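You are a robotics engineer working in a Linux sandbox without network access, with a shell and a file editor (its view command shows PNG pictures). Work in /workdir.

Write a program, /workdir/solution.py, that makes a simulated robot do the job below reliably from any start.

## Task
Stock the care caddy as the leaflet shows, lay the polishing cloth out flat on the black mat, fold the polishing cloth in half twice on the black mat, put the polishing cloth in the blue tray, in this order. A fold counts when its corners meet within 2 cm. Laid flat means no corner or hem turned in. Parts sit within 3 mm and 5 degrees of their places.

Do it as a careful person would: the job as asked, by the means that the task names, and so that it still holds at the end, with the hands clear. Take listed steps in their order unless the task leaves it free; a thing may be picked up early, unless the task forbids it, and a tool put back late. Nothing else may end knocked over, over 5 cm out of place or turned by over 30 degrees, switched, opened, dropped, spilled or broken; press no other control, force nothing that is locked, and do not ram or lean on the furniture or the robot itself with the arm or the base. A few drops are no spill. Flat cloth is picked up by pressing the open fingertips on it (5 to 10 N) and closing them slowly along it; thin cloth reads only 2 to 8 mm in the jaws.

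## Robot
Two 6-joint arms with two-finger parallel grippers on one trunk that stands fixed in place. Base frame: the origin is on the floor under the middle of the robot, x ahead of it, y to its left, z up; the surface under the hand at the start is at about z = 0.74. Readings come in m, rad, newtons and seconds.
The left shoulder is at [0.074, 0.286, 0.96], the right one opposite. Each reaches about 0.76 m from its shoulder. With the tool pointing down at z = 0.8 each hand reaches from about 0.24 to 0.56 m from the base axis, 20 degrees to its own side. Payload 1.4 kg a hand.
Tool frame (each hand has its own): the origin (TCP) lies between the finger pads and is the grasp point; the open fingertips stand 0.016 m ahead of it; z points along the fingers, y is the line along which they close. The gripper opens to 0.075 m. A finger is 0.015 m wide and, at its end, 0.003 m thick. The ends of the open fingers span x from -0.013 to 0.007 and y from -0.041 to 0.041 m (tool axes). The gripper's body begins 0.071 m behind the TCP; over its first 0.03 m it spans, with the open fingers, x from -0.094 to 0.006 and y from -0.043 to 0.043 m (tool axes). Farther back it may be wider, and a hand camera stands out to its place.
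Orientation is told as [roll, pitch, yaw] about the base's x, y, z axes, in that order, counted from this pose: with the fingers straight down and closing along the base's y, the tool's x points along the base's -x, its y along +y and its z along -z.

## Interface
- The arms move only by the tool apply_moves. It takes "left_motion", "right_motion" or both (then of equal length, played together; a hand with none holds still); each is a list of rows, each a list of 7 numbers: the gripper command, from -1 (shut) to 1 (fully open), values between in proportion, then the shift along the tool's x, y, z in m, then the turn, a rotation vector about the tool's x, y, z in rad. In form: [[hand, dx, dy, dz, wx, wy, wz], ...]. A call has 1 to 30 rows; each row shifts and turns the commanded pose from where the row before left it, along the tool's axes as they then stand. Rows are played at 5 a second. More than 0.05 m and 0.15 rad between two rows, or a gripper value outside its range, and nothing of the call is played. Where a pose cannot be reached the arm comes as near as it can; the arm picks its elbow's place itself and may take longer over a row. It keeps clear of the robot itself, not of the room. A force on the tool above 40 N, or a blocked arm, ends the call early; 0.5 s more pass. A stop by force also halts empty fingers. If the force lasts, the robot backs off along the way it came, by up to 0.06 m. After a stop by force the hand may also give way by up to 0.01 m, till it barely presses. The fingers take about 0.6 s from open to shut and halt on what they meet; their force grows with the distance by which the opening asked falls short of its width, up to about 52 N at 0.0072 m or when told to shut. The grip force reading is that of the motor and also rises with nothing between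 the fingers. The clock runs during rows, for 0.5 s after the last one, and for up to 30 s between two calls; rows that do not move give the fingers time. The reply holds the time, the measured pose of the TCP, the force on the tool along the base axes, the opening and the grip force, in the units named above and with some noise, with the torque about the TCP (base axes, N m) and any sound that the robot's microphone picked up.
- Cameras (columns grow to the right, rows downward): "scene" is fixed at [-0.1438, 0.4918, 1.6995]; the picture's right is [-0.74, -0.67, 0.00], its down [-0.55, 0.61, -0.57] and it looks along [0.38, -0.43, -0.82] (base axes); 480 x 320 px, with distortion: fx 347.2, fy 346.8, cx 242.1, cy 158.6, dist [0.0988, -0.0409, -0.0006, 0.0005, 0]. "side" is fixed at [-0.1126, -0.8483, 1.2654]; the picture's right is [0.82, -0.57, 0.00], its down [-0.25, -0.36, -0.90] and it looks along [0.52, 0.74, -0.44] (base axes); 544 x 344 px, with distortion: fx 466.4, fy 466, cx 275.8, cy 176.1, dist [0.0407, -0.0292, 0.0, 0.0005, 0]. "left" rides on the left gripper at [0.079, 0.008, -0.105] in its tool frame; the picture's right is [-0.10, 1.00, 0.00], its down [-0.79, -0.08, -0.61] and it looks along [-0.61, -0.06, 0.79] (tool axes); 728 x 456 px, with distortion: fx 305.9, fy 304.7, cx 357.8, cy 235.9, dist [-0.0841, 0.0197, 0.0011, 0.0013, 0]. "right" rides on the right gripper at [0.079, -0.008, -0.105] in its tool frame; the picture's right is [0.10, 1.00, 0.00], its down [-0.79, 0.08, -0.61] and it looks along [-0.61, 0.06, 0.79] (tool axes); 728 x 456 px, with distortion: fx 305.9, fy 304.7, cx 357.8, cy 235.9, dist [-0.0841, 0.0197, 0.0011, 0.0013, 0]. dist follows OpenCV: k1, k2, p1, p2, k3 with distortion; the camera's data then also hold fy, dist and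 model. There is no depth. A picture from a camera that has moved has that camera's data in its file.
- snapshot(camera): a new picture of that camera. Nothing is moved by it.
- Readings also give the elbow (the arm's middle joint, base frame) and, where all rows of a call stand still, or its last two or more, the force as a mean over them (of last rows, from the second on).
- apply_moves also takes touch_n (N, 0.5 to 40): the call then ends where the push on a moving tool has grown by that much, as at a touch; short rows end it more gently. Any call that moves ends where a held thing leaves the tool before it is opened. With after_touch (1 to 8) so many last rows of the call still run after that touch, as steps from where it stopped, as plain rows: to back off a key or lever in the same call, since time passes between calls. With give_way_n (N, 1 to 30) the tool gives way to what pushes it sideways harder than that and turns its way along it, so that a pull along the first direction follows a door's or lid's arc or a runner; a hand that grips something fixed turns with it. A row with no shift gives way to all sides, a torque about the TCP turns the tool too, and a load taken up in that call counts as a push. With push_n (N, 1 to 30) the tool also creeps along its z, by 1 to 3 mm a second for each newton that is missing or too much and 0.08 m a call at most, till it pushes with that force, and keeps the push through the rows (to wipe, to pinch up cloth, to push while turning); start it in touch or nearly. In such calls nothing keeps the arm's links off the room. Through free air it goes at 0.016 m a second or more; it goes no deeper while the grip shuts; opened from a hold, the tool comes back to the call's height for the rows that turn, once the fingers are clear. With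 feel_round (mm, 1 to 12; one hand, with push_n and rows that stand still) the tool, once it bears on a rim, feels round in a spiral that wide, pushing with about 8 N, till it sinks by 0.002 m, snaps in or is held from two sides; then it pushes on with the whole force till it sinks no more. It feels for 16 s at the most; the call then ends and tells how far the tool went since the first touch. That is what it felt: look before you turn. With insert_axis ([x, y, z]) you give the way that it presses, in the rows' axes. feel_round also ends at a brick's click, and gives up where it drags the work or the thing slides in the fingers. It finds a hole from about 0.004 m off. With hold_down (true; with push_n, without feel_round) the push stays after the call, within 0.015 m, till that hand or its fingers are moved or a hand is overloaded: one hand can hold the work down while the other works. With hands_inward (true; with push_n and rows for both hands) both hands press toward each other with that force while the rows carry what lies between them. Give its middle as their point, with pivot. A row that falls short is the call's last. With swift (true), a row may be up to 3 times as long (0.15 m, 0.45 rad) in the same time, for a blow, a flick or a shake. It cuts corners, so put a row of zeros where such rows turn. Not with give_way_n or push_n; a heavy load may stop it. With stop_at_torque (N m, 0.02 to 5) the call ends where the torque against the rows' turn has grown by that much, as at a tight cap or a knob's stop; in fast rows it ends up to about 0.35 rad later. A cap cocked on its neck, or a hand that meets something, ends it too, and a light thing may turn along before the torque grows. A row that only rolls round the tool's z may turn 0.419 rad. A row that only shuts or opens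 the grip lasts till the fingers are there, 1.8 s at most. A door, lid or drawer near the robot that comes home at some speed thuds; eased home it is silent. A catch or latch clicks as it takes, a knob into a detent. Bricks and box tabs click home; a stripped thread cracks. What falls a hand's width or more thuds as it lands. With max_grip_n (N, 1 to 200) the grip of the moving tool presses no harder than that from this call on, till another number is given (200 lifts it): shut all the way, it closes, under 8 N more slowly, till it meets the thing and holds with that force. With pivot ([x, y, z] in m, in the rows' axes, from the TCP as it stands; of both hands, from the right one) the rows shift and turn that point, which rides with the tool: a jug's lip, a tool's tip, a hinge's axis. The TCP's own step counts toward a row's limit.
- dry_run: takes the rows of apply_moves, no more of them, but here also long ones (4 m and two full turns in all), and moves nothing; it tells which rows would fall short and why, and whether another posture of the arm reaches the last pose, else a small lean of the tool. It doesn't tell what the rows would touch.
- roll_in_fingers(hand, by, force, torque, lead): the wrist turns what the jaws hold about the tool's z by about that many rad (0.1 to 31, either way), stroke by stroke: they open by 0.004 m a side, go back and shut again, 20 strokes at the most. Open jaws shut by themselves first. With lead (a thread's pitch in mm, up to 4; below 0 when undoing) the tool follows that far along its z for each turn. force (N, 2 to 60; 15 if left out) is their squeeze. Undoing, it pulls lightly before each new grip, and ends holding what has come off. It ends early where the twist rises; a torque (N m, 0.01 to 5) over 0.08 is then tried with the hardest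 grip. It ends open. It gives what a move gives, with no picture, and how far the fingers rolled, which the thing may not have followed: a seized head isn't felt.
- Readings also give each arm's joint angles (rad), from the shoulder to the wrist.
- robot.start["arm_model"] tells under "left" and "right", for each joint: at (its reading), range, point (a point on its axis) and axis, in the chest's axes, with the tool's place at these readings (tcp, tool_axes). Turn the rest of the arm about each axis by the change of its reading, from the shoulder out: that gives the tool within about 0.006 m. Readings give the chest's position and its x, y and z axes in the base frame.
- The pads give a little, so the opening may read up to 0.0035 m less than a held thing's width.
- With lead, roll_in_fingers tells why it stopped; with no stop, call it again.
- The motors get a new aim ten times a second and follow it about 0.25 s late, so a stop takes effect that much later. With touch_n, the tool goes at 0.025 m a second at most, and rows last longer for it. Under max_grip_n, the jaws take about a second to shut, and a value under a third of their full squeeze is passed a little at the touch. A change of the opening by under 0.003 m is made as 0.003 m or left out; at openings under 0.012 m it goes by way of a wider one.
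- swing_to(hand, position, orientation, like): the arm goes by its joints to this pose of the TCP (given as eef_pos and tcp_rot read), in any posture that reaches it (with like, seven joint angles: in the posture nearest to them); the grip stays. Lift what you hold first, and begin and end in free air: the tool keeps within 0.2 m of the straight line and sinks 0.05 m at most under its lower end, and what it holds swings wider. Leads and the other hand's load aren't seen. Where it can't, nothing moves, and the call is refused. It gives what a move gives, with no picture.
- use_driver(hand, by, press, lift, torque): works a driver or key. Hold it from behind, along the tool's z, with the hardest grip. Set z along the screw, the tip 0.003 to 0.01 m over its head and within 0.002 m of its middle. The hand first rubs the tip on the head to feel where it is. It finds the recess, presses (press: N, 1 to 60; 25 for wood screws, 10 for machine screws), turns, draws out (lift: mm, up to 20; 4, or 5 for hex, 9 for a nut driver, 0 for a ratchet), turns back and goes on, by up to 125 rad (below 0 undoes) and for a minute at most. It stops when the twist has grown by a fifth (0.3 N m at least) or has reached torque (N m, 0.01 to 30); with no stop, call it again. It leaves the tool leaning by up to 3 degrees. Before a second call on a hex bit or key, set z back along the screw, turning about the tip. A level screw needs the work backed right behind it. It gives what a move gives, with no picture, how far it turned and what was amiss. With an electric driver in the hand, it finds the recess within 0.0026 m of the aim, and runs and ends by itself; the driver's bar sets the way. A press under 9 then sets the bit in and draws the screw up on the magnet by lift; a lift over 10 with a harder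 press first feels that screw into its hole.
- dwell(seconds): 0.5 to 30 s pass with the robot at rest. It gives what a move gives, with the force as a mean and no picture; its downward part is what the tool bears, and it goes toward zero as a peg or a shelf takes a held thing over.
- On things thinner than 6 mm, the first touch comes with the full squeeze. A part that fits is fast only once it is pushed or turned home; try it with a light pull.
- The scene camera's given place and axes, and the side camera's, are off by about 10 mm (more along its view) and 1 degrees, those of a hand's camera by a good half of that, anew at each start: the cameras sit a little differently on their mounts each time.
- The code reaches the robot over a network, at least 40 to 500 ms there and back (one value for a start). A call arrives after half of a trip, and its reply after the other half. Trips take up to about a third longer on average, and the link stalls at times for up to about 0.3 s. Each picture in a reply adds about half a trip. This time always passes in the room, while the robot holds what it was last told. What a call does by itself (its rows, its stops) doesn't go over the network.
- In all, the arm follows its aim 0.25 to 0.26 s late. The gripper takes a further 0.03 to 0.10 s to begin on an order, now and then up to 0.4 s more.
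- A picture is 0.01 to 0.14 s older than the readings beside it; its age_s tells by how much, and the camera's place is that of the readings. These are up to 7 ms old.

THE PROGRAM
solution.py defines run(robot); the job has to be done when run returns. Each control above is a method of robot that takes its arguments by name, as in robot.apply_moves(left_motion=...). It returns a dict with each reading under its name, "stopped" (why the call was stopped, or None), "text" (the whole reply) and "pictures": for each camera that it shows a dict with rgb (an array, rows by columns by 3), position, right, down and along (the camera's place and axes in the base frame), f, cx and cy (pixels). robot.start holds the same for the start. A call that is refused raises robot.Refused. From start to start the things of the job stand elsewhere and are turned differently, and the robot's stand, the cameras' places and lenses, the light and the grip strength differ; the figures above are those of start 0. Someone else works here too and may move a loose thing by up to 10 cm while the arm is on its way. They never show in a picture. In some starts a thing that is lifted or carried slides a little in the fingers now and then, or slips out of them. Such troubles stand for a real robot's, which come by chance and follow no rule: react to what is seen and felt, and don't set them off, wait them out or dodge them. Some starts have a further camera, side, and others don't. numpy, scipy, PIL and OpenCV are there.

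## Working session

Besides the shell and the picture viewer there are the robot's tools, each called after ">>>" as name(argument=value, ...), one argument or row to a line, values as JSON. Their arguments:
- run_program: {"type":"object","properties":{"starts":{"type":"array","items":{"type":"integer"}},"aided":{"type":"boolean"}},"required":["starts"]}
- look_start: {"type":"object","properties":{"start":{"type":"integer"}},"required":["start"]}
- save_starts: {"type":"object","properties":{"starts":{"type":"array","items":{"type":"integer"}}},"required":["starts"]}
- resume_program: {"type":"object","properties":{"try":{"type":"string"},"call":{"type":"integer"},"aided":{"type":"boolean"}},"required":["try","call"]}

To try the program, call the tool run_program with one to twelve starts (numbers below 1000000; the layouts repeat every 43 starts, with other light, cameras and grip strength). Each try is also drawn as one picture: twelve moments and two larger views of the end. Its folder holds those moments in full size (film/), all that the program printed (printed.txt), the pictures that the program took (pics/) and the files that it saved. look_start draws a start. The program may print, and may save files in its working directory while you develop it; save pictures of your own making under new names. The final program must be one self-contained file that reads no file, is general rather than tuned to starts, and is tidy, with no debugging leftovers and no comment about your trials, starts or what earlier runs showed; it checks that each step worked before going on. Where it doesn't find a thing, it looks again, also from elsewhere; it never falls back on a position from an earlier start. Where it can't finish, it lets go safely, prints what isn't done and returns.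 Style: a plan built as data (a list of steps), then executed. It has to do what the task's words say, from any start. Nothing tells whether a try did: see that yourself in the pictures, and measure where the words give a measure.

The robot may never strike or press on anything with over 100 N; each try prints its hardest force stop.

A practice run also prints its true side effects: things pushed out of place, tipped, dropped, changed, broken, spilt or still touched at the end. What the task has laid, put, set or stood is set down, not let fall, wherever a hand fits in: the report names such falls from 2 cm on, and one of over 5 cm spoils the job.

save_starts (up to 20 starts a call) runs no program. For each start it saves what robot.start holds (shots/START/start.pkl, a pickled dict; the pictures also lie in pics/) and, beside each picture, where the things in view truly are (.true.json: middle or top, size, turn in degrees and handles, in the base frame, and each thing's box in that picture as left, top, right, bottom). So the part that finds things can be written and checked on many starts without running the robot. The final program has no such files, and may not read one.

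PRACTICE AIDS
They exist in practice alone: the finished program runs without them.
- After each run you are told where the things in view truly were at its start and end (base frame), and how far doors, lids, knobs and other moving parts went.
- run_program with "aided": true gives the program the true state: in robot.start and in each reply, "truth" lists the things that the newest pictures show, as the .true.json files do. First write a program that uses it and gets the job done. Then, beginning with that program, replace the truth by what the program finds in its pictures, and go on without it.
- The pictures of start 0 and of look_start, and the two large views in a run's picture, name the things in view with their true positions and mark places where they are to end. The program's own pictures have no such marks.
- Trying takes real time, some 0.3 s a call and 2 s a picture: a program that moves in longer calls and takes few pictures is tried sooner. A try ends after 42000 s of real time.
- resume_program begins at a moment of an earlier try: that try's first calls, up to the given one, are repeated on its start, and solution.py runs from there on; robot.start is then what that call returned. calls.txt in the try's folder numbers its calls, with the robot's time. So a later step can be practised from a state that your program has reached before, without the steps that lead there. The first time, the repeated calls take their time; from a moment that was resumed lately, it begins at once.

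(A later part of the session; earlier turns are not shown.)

>>> run_program(
  starts=[23,60,45,22,9,18,54,53,3,56,50,1],
  aided=true,
)

```text
start 23: the program ran to its end; ended at 639 s after 483 calls; force stops 0; side effects: none; picture: runs/181_start23/film.png
truly, at the start (base frame, m): floor oil bottle middle [0.246, -0.345, 0.79], turned -121.0 degrees; beeswax jar middle [0.306, -0.458, 0.76], turned 75.0 degrees; felt buffer middle [0.271, -0.59, 0.764], turned 68.0 degrees; light stain pot middle [0.228, -0.51, 0.763], turned 67.0 degrees; dark stain pot middle [0.197, -0.606, 0.763], turned -174.0 degrees; polishing cloth middle [0.494, 0.247, 0.759], its own corners [[0.462, 0.207, 0.742], [0.538, 0.169, 0.741], [0.485, 0.202, 0.787], [0.511, 0.376, 0.742]], 26% lying open; black mat top [0.353, -0.12, 0.744], turned -90.0 degrees; tray top [0.31, 0.215, 0.744], turned -87.0 degrees; care caddy middle [0.423, -0.445, 0.753], turned -90.0 degrees; blue tray middle [0.31, 0.215, 0.75], turned -87.0 degrees; leaflet middle [0.657, -0.304, 0.873], turned -93.0 degrees; yellow plug middle [0.33, -0.73, 0.747], turned -90.0 degrees; yellow lead middle [0.231, -0.76, 0.743]
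truly, at the end (base frame, m): floor oil bottle middle [0.246, -0.345, 0.79], turned -121.0 degrees; beeswax jar middle [0.306, -0.458, 0.76], turned 75.0 degrees; felt buffer middle [0.271, -0.59, 0.764], turned 68.0 degrees; light stain pot middle [0.228, -0.51, 0.763], turned 67.0 degrees; dark stain pot middle [0.197, -0.606, 0.763], turned -174.0 degrees; polishing cloth middle [0.377, -0.102, 0.746], its own corners [[0.242, -0.239, 0.76], [0.523, -0.244, 0.745], [0.517, 0.039, 0.75], [0.241, 0.032, 0.746]], 97% lying open; black mat top [0.353, -0.12, 0.744], turned -90.0 degrees; tray top [0.31, 0.215, 0.744], turned -87.0 degrees; blue tray middle [0.31, 0.215, 0.75], turned -87.0 degrees; care caddy middle [0.423, -0.445, 0.753], turned -90.0 degrees; leaflet middle [0.657, -0.304, 0.873], turned -93.0 degrees
lay the polishing cloth out flat on the black mat: the hands cannot get at the cloth there
lay the polishing cloth out flat on the black mat: the hands cannot get at the cloth there

start 60: the program ran to its end; ended at 610 s after 427 calls; force stops 0; side effects: none; picture: runs/181_start60/film.png
truly, at the start (base frame, m): floor oil bottle middle [0.191, -0.484, 0.79], turned 1.0 degrees; beeswax jar middle [0.285, -0.32, 0.76], turned -64.0 degrees; felt buffer middle [0.339, -0.532, 0.764], turned 134.0 degrees; light stain pot middle [0.254, -0.492, 0.763], turned -174.0 degrees; dark stain pot middle [0.21, -0.35, 0.763], turned 122.0 degrees; polishing cloth middle [0.518, 0.268, 0.762], its own corners [[0.482, 0.276, 0.741], [0.483, 0.174, 0.741], [0.467, 0.266, 0.764], [0.613, 0.344, 0.742]], 20% lying open; black mat top [0.353, -0.07, 0.744], turned -90.0 degrees; tray top [0.288, 0.291, 0.744], turned -84.0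 degrees; care caddy middle [0.423, -0.395, 0.753], turned -90.0 degrees; blue tray middle [0.288, 0.291, 0.75], turned -84.0 degrees; yellow plug middle [0.33, -0.68, 0.747], turned -90.0 degrees; yellow lead middle [0.231, -0.71, 0.743]; leaflet middle [0.678, -0.173, 0.873], turned -103.0 degrees; yellow plug middle [0.33, -0.74, 0.747], turned -90.0 degrees
truly, at the end (base frame, m): floor oil bottle middle [0.191, -0.484, 0.79], turned 1.0 degrees; beeswax jar middle [0.285, -0.32, 0.76], turned -64.0 degrees; felt buffer middle [0.339, -0.532, 0.764], turned 134.0 degrees; light stain pot middle [0.254, -0.492, 0.763], turned -174.0 degrees; dark stain pot middle [0.21, -0.35, 0.763], turned 122.0 degrees; polishing cloth middle [0.29, 0.316, 0.749], its own corners [[0.364, 0.256, 0.761], [0.366, 0.262, 0.759], [0.361, 0.256, 0.745], [0.35, 0.259, 0.747]], 27% lying open; black mat top [0.353, -0.07, 0.744], turned -90.0 degrees; tray top [0.292, 0.291, 0.744], turned -84.0 degrees; blue tray middle [0.292, 0.291, 0.75], turned -84.0 degrees; shipping label middle [0.323, 0.555, 0.815], turned -90.0 degrees; care caddy middle [0.423, -0.395, 0.753], turned -90.0 degrees; label feeder middle [0.349, 0.555, 0.777], turned -90.0 degrees; yellow plug middle [0.33, -0.68, 0.747], turned -90.0 degrees; yellow lead middle [0.231, -0.71, 0.743]; yellow plug middle [0.33, -0.74, 0.747], turned -90.0 degrees; gypsum cube middle [0.423, -0.748, 0.775], turned -90.0 degrees

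start 45: the program ran to its end; ended at 486 s after 253 calls; force stops 1, the hardest at 40 N; side effects: none; picture: runs/181_start45/film.png
truly, at the start (base frame, m): floor oil bottle middle [0.287, -0.136, 0.79], turned -171.0 degrees; beeswax jar middle [0.266, -0.22, 0.76], turned -117.0 degrees; felt buffer middle [0.222, -0.304, 0.764], turned -170.0 degrees; light stain pot middle [0.348, -0.331, 0.763], turned 10.0 degrees; dark stain pot middle [0.208, -0.112, 0.763], turned 158.0 degrees; polishing cloth middle [0.549, 0.512, 0.766], its own corners [[0.508, 0.484, 0.741], [0.568, 0.399, 0.741], [0.495, 0.47, 0.759], [0.601, 0.571, 0.741]], 20% lying open; black mat top [0.353, 0.13, 0.744], turned -90.0 degrees; tray top [0.284, 0.484, 0.744], turned -99.0 degrees; care caddy middle [0.423, -0.195, 0.753], turned -90.0 degrees; blue tray middle [0.284, 0.484, 0.75], turned -99.0 degrees; leaflet middle [0.664, -0.119, 0.873], turned -91.0 degrees
truly, at the end (base frame, m): floor oil bottle middle [0.287, -0.136, 0.79], turned -171.0 degrees; beeswax jar middle [0.266, -0.22, 0.76], turned -117.0 degrees; felt buffer middle [0.222, -0.304, 0.764], turned -170.0 degrees; light stain pot middle [0.348, -0.331, 0.763], turned 10.0 degrees; dark stain pot middle [0.208, -0.112, 0.763], turned 158.0 degrees; polishing cloth middle [0.402, 0.125, 0.748], its own corners [[0.454, 0.253, 0.745], [0.484, 0.243, 0.746], [0.437, -0.032, 0.746], [0.452, -0.019, 0.755]], 50% lying open; black mat top [0.353, 0.13, 0.744], turned -90.0 degrees; tray top [0.284, 0.485, 0.744], turned -99.0 degrees; blue tray middle [0.284, 0.485, 0.75], turned -99.0 degrees; care caddy middle [0.423, -0.195, 0.753], turned -90.0 degrees; leaflet middle [0.664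, -0.119, 0.873], turned -91.0 degrees

start 22: the program ran to its end; ended at 508 s after 264 calls; force stops 0; side effects: none; picture: runs/181_start22/film.png
truly, at the start (base frame, m): floor oil bottle middle [0.232, -0.237, 0.79], turned -135.0 degrees; beeswax jar middle [0.245, -0.397, 0.76], turned 176.0 degrees; felt buffer middle [0.408, -0.374, 0.764], turned -83.0 degrees; light stain pot middle [0.303, -0.2, 0.763], turned -1.0 degrees; dark stain pot middle [0.227, -0.333, 0.763], turned -14.0 degrees; polishing cloth middle [0.566, 0.403, 0.762], its own corners [[0.521, 0.413, 0.741], [0.539, 0.313, 0.741], [0.494, 0.377, 0.767], [0.678, 0.45, 0.743]], 20% lying open; black mat top [0.353, 0.08, 0.744], turned -90.0 degrees; tray top [0.29, 0.398, 0.744], turned -91.0 degrees; care caddy middle [0.423, -0.245, 0.753], turned -90.0 degrees; blue tray middle [0.29, 0.398, 0.75], turned -91.0 degrees; leaflet middle [0.687, -0.142, 0.873], turned -95.0 degrees
truly, at the end (base frame, m): floor oil bottle middle [0.232, -0.237, 0.79], turned -135.0 degrees; beeswax jar middle [0.245, -0.397, 0.76], turned 176.0 degrees; felt buffer middle [0.408, -0.374, 0.764], turned -83.0 degrees; light stain pot middle [0.303, -0.2, 0.763], turned -1.0 degrees; dark stain pot middle [0.227, -0.333, 0.763], turned -14.0 degrees; polishing cloth middle [0.42, 0.003, 0.752], its own corners [[0.445, -0.088, 0.763], [0.455, -0.064, 0.748], [0.544, 0.052, 0.749], [0.464, -0.089, 0.754]], 35% lying open; black mat top [0.353, 0.08, 0.744], turned -90.0 degrees; tray top [0.29, 0.398, 0.744], turned -91.0 degrees; blue tray middle [0.29, 0.398, 0.75], turned -91.0 degrees; care caddy middle [0.423, -0.245, 0.753], turned -90.0 degrees

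start 9: the program ran to its end; ended at 510 s after 273 calls; force stops 0; side effects: none; picture: runs/181_start9/film.png
truly, at the start (base frame, m): floor oil bottle middle [0.324, -0.547, 0.79], turned -156.0 degrees; beeswax jar middle [0.315, -0.471, 0.76], turned 107.0 degrees; felt buffer middle [0.333, -0.379, 0.764], turned -130.0 degrees; light stain pot middle [0.252, -0.58, 0.763], turned 94.0 degrees; dark stain pot middle [0.256, -0.387, 0.763], turned 142.0 degrees; polishing cloth middle [0.548, 0.21, 0.762], its own corners [[0.517, 0.223, 0.741], [0.555, 0.114, 0.741], [0.501, 0.158, 0.741], [0.605, 0.262, 0.741]], 19% lying open; black mat top [0.403, -0.12, 0.744], turned -90.0 degrees; tray top [0.329, 0.221, 0.744], turned -88.0 degrees; care caddy middle [0.473, -0.445, 0.753], turned -90.0 degrees; blue tray middle [0.329, 0.221, 0.75], turned -88.0 degrees
truly, at the end (base frame, m): floor oil bottle middle [0.324, -0.547, 0.79], turned -156.0 degrees; beeswax jar middle [0.315, -0.471, 0.76], turned 107.0 degrees; felt buffer middle [0.333, -0.379, 0.764], turned -130.0 degrees; light stain pot middle [0.252, -0.58, 0.763], turned 94.0 degrees; dark stain pot middle [0.256, -0.387, 0.763], turned 142.0 degrees; polishing cloth middle [0.394, -0.14, 0.752], its own corners [[0.348, -0.217, 0.745], [0.358, -0.156, 0.746], [0.481, -0.027, 0.751], [0.487, -0.015, 0.753]], 41% lying open; black mat top [0.403, -0.12, 0.744], turned -90.0 degrees; tray top [0.329, 0.221, 0.744], turned -88.0 degrees; blue tray middle [0.329, 0.221, 0.75], turned -88.0 degrees; care caddy middle [0.473, -0.445, 0.753], turned -90.0 degrees

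start 18: the program ran to its end; ended at 568 s after 391 calls; force stops 0; side effects: none; picture: runs/181_start18/film.png
truly, at the start (base frame, m): floor oil bottle middle [0.361, -0.469, 0.79], turned -61.0 degrees; beeswax jar middle [0.344, -0.281, 0.76], turned 169.0 degrees; felt buffer middle [0.283, -0.498, 0.764], turned 169.0 degrees; light stain pot middle [0.286, -0.426, 0.763], turned -27.0 degrees; dark stain pot middle [0.346, -0.39, 0.763], turned -53.0 degrees; polishing cloth middle [0.548, 0.351, 0.756], its own corners [[0.504, 0.342, 0.741], [0.5, 0.246, 0.741], [0.487, 0.335, 0.744], [0.62, 0.471, 0.746]], 26% lying open; black mat top [0.403, -0.02, 0.744], turned -90.0 degrees; tray top [0.354, 0.305, 0.744], turned -86.0 degrees; yellow lead middle [0.281, -0.66, 0.743]; yellow plug middle [0.38, -0.63, 0.747], turned -90.0 degrees; yellow plug middle [0.38, -0.69, 0.747], turned -90.0 degrees; gypsum cube middle [0.473, -0.698, 0.775], turned -90.0 degrees; care caddy middle [0.473, -0.345, 0.753], turned -90.0 degrees; blue tray middle [0.354, 0.305, 0.75], turned -86.0 degrees; red plug middle [0.38, -0.774, 0.747], turned -90.0 degrees; cement cube middle [0.473, -0.776, 0.775], turned -90.0 degrees
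truly, at the end (base frame, m): floor oil bottle middle [0.361, -0.469, 0.79], turned -61.0 degrees; beeswax jar middle [0.344, -0.281, 0.76], turned 169.0 degrees; felt buffer middle [0.283, -0.498, 0.764], turned 169.0 degrees; light stain pot middle [0.286, -0.426, 0.763], turned -27.0 degrees; dark stain pot middle [0.346, -0.39, 0.763], turned -53.0 degrees; polishing cloth middle [0.363, 0.325, 0.752], its own corners [[0.392, 0.26, 0.756], [0.443, 0.276, 0.745], [0.451, 0.255, 0.745], [0.433, 0.274, 0.758]], 28% lying open; black mat top [0.403, -0.02, 0.744], turned -90.0 degrees; tray top [0.362, 0.3, 0.744], turned -83.0 degrees; blue tray middle [0.362, 0.3, 0.75], turned -83.0 degrees; shipping label middle [0.373, 0.605, 0.815], turned -90.0 degrees; care caddy middle [0.473, -0.345, 0.753], turned -90.0 degrees; yellow plug middle [0.38, -0.63, 0.747], turned -90.0 degrees; yellow lead middle [0.281, -0.66, 0.743]; label feeder middle [0.399, 0.605, 0.777], turned -90.0 degrees; yellow plug middle [0.38, -0.69, 0.747], turned -90.0 degrees; gypsum cube middle [0.473, -0.698, 0.775], turned -90.0 degrees

start 54: the program ran to its end; ended at 588 s after 383 calls; force stops 0; side effects: none; picture: runs/181_start54/film.png
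truly, at the start (base frame, m): floor oil bottle middle [0.339, -0.159, 0.79], turned -101.0 degrees; beeswax jar middle [0.271, -0.266, 0.76], turned -94.0 degrees; felt buffer middle [0.279, -0.347, 0.764], turned -168.0 degrees; light stain pot middle [0.261, -0.174, 0.763], turned -137.0 degrees; dark stain pot middle [0.373, -0.358, 0.763], turned 6.0 degrees; polishing cloth middle [0.552, 0.415, 0.759], its own corners [[0.512, 0.406, 0.741], [0.52, 0.305, 0.741], [0.493, 0.383, 0.762], [0.637, 0.516, 0.742]], 24% lying open; black mat top [0.403, 0.08, 0.744], turned -90.0 degrees; tray top [0.357, 0.417, 0.744], turned -90.0 degrees; yellow lead middle [0.281, -0.56, 0.743]; yellow plug middle [0.38, -0.53, 0.747], turned -90.0 degrees; yellow plug middle [0.38, -0.59, 0.747], turned -90.0 degrees; gypsum cube middle [0.473, -0.598, 0.775], turned -90.0 degrees; blue tray middle [0.357, 0.417, 0.75], turned -90.0 degrees; red plug middle [0.38, -0.674, 0.747], turned -90.0 degrees; cement cube middle [0.473, -0.676, 0.775], turned -90.0 degrees; care caddy middle [0.473, -0.245, 0.753], turned -90.0 degrees
truly, at the end (base frame, m): floor oil bottle middle [0.339, -0.159, 0.79], turned -101.0 degrees; beeswax jar middle [0.271, -0.266, 0.76], turned -94.0 degrees; felt buffer middle [0.279, -0.347, 0.764], turned -168.0 degrees; light stain pot middle [0.261, -0.174, 0.763], turned -137.0 degrees; dark stain pot middle [0.373, -0.358, 0.763], turned 6.0 degrees; polishing cloth middle [0.363, 0.443, 0.749], its own corners [[0.43, 0.381, 0.758], [0.434, 0.385, 0.761], [0.436, 0.387, 0.762], [0.431, 0.383, 0.754]], 26% lying open; black mat top [0.403, 0.08, 0.744], turned -90.0 degrees; tray top [0.357, 0.417, 0.744], turned -90.0 degrees; blue tray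 middle [0.357, 0.417, 0.75], turned -90.0 degrees; shipping label middle [0.373, 0.705, 0.815], turned -90.0 degrees; label feeder middle [0.399, 0.705, 0.777], turned -90.0 degrees; yellow plug middle [0.38, -0.53, 0.747], turned -90.0 degrees; care caddy middle [0.473, -0.245, 0.753], turned -90.0 degrees; yellow lead middle [0.281, -0.56, 0.743]; yellow plug middle [0.38, -0.59, 0.747], turned -90.0 degrees; gypsum cube middle [0.473, -0.598, 0.775], turned -90.0 degrees

start 53: the program ran to its end; ended at 529 s after 341 calls; force stops 0; side effects: none; picture: runs/181_start53/film.png
truly, at the start (base frame, m): floor oil bottle middle [0.415, -0.574, 0.79], turned 154.0 degrees; beeswax jar middle [0.33, -0.544, 0.76], turned 46.0 degrees; felt buffer middle [0.315, -0.364, 0.764], turned -82.0 degrees; light stain pot middle [0.391, -0.47, 0.763], turned 41.0 degrees; dark stain pot middle [0.294, -0.432, 0.763], turned -51.0 degrees; polishing cloth middle [0.607, 0.242, 0.761], its own corners [[0.564, 0.253, 0.741], [0.574, 0.16, 0.741], [0.548, 0.187, 0.785], [0.707, 0.316, 0.741]], 24% lying open; black mat top [0.453, -0.12, 0.744], turned -90.0 degrees; tray top [0.402, 0.21, 0.744], turned -79.0 degrees; blue tray middle [0.402, 0.21, 0.75], turned -79.0 degrees; care caddy middle [0.523, -0.445, 0.753], turned -90.0 degrees
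truly, at the end (base frame, m): floor oil bottle middle [0.415, -0.574, 0.79], turned 154.0 degrees; beeswax jar middle [0.33, -0.544, 0.76], turned 46.0 degrees; felt buffer middle [0.315, -0.364, 0.764], turned -82.0 degrees; light stain pot middle [0.391, -0.47, 0.763], turned 41.0 degrees; dark stain pot middle [0.294, -0.432, 0.763], turned -51.0 degrees; polishing cloth middle [0.398, 0.224, 0.75], its own corners [[0.462, 0.176, 0.757], [0.484, 0.162, 0.75], [0.484, 0.166, 0.748], [0.453, 0.191, 0.772]], 27% lying open; black mat top [0.453, -0.12, 0.744], turned -90.0 degrees; tray top [0.402, 0.21, 0.744], turned -79.0 degrees; blue tray middle [0.402, 0.21, 0.75], turned -79.0 degrees; shipping label middle [0.423, 0.505, 0.815], turned -90.0 degrees; yellow lead middle [0.331, -0.76, 0.743]; yellow plug middle [0.43, -0.73, 0.747], turned -90.0 degrees; care caddy middle [0.523, -0.445, 0.753], turned -90.0 degrees; label feeder middle [0.449, 0.505, 0.777], turned -90.0 degrees; yellow plug middle [0.43, -0.79, 0.747], turned -90.0 degrees; gypsum cube middle [0.523, -0.798, 0.775], turned -90.0 degrees

start 3: the program ran to its end; ended at 494 s after 264 calls; force stops 0; side effects: none; picture: runs/181_start3/film.png
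truly, at the start (base frame, m): floor oil bottle middle [0.404, -0.382, 0.79], turned 58.0 degrees; beeswax jar middle [0.401, -0.254, 0.76], turned -99.0 degrees; felt buffer middle [0.393, -0.475, 0.764], turned -170.0 degrees; light stain pot middle [0.322, -0.268, 0.763], turned 163.0 degrees; dark stain pot middle [0.312, -0.328, 0.763], turned -30.0 degrees; polishing cloth middle [0.616, 0.365, 0.762], its own corners [[0.574, 0.357, 0.741], [0.579, 0.265, 0.741], [0.554, 0.365, 0.775], [0.708, 0.442, 0.741]], 21% lying open; black mat top [0.453, 0.03, 0.744], turned -90.0 degrees; tray top [0.393, 0.389, 0.744], turned -86.0 degrees; care caddy middle [0.523, -0.295, 0.753], turned -90.0 degrees; blue tray middle [0.393, 0.389, 0.75], turned -86.0 degrees; yellow plug middle [0.43, -0.58, 0.747], turned -90.0 degrees
truly, at the end (base frame, m): floor oil bottle middle [0.404, -0.382, 0.79], turned 58.0 degrees; beeswax jar middle [0.401, -0.254, 0.76], turned -99.0 degrees; felt buffer middle [0.393, -0.475, 0.764], turned -170.0 degrees; light stain pot middle [0.322, -0.268, 0.763], turned 163.0 degrees; dark stain pot middle [0.312, -0.328, 0.763], turned -30.0 degrees; polishing cloth middle [0.343, 0.055, 0.748], its own corners [[0.311, -0.146, 0.764], [0.408, 0.104, 0.746], [0.35, 0.229, 0.745], [0.459, 0.042, 0.745]], 54% lying open; black mat top [0.453, 0.03, 0.744], turned -90.0 degrees; tray top [0.393, 0.389, 0.744], turned -86.0 degrees; blue tray middle [0.393, 0.389, 0.75], turned -86.0 degrees; care caddy middle [0.523, -0.295, 0.753], turned -90.0 degrees; leaflet middle [0.767, -0.142, 0.873], turned -103.0 degrees

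start 56: the program ran to its end; ended at 499 s after 337 calls; force stops 0; side effects: none; picture: runs/181_start56/film.png
truly, at the start (base frame, m): floor oil bottle middle [0.373, -0.299, 0.79], turned 87.0 degrees; beeswax jar middle [0.413, -0.411, 0.76], turned 158.0 degrees; felt buffer middle [0.443, -0.312, 0.764], turned -15.0 degrees; light stain pot middle [0.325, -0.433, 0.763], turned 100.0 degrees; dark stain pot middle [0.359, -0.496, 0.763], turned 97.0 degrees; polishing cloth middle [0.658, 0.355, 0.761], its own corners [[0.626, 0.358, 0.741], [0.642, 0.261, 0.741], [0.606, 0.317, 0.756], [0.75, 0.443, 0.743]], 23% lying open; black mat top [0.503, -0.02, 0.744], turned -90.0 degrees; tray top [0.437, 0.3, 0.744], turned -84.0 degrees; yellow lead middle [0.381, -0.66, 0.743]; yellow plug middle [0.48, -0.63, 0.747], turned -90.0 degrees; yellow plug middle [0.48, -0.69, 0.747], turned -90.0 degrees; blue tray middle [0.437, 0.3, 0.75], turned -84.0 degrees; care caddy middle [0.573, -0.345, 0.753], turned -90.0 degrees; red plug middle [0.48, -0.774, 0.747], turned -90.0 degrees; gypsum cube middle [0.573, -0.698, 0.775], turned -90.0 degrees
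truly, at the end (base frame, m): floor oil bottle middle [0.373, -0.299, 0.79], turned 87.0 degrees; beeswax jar middle [0.413, -0.411, 0.76], turned 158.0 degrees; felt buffer middle [0.443, -0.312, 0.764], turned -15.0 degrees; light stain pot middle [0.325, -0.433, 0.763], turned 100.0 degrees; dark stain pot middle [0.359, -0.496, 0.763], turned 97.0 degrees; polishing cloth middle [0.49, 0.003, 0.747], its own corners [[0.635, -0.128, 0.748], [0.588, 0.118, 0.745], [0.343, 0.139, 0.756], [0.367, -0.143, 0.746]], 92% lying open; black mat top [0.503, -0.02, 0.744], turned -90.0 degrees; tray top [0.455, 0.301, 0.744], turned -79.0 degrees; blue tray middle [0.455, 0.301, 0.75], turned -79.0 degrees; care caddy middle [0.573, -0.345, 0.753], turned -90.0 degrees

start 50: the program ran to its end; ended at 558 s after 297 calls; force stops 0; side effects: none; picture: runs/181_start50/film.png
truly, at the start (base frame, m): floor oil bottle middle [0.312, -0.274, 0.79], turned 96.0 degrees; beeswax jar middle [0.243, -0.261, 0.76], turned 76.0 degrees; felt buffer middle [0.285, -0.419, 0.764], turned 162.0 degrees; light stain pot middle [0.233, -0.331, 0.763], turned -6.0 degrees; dark stain pot middle [0.362, -0.435, 0.763], turned -20.0 degrees; polishing cloth middle [0.54, 0.428, 0.76], its own corners [[0.504, 0.431, 0.741], [0.512, 0.325, 0.741], [0.478, 0.382, 0.77], [0.638, 0.52, 0.746]], 21% lying open; black mat top [0.353, 0.03, 0.744], turned -90.0 degrees; tray top [0.271, 0.348, 0.744], turned -91.0 degrees; care caddy middle [0.423, -0.295, 0.753], turned -90.0 degrees; blue tray middle [0.271, 0.348, 0.75], turned -91.0 degrees; leaflet middle [0.722, -0.19, 0.873], turned -90.0 degrees; yellow plug middle [0.33, -0.58, 0.747], turned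 -90.0 degrees
truly, at the end (base frame, m): floor oil bottle middle [0.312, -0.274, 0.79], turned 96.0 degrees; beeswax jar middle [0.243, -0.261, 0.76], turned 76.0 degrees; felt buffer middle [0.285, -0.419, 0.764], turned 162.0 degrees; light stain pot middle [0.233, -0.331, 0.763], turned -6.0 degrees; dark stain pot middle [0.362, -0.435, 0.763], turned -20.0 degrees; polishing cloth middle [0.45, -0.042, 0.748], its own corners [[0.493, 0.133, 0.762], [0.319, -0.005, 0.762], [0.461, -0.206, 0.741], [0.524, -0.083, 0.745]], 77% lying open; black mat top [0.353, 0.03, 0.744], turned -90.0 degrees; tray top [0.271, 0.349, 0.744], turned -91.0 degrees; care caddy middle [0.423, -0.295, 0.753], turned -90.0 degrees; leaflet middle [0.722, -0.19, 0.873], turned -90.0 degrees; blue tray middle [0.271, 0.349, 0.75], turned -91.0 degrees
fold the polishing cloth in half again: the finger pushed the cloth along

start 1: the program ran to its end; ended at 557 s after 401 calls; force stops 0; side effects: none; picture: runs/181_start1/film.png
truly, at the start (base frame, m): floor oil bottle middle [0.496, -0.47, 0.79], turned -82.0 degrees; beeswax jar middle [0.398, -0.307, 0.76], turned -86.0 degrees; felt buffer middle [0.374, -0.43, 0.764], turned 149.0 degrees; light stain pot middle [0.309, -0.308, 0.763], turned 63.0 degrees; dark stain pot middle [0.312, -0.244, 0.763], turned -3.0 degrees; polishing cloth middle [0.656, 0.312, 0.762], its own corners [[0.618, 0.295, 0.741], [0.689, 0.221, 0.741], [0.615, 0.256, 0.757], [0.686, 0.434, 0.741]], 21% lying open; black mat top [0.453, -0.02, 0.744], turned -90.0 degrees; tray top [0.409, 0.331, 0.744], turned -96.0 degrees; yellow lead middle [0.331, -0.66, 0.743]; yellow plug middle [0.43, -0.63, 0.747],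 turned -90.0 degrees; blue tray middle [0.409, 0.331, 0.75], turned -96.0 degrees; yellow plug middle [0.43, -0.69, 0.747], turned -90.0 degrees; care caddy middle [0.523, -0.345, 0.753], turned -90.0 degrees; gypsum cube middle [0.523, -0.698, 0.775], turned -90.0 degrees; red plug middle [0.43, -0.774, 0.747], turned -90.0 degrees; cement cube middle [0.523, -0.776, 0.775], turned -90.0 degrees
truly, at the end (base frame, m): floor oil bottle middle [0.496, -0.47, 0.79], turned -82.0 degrees; beeswax jar middle [0.398, -0.307, 0.76], turned -86.0 degrees; felt buffer middle [0.374, -0.43, 0.764], turned 149.0 degrees; light stain pot middle [0.309, -0.308, 0.763], turned 63.0 degrees; dark stain pot middle [0.312, -0.245, 0.763], turned -3.0 degrees; polishing cloth middle [0.306, 0.001, 0.755], its own corners [[0.347, 0.104, 0.745], [0.343, 0.1, 0.747], [0.322, -0.157, 0.761], [0.322, -0.145, 0.754]], 23% lying open; black mat top [0.453, -0.02, 0.744], turned -90.0 degrees; tray top [0.411, 0.335, 0.744], turned -94.0 degrees; blue tray middle [0.411, 0.335, 0.75], turned -94.0 degrees; care caddy middle [0.523, -0.345, 0.753], turned -90.0 degrees
lay the polishing cloth out flat on the black mat: the cloth is not where it was seen
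```

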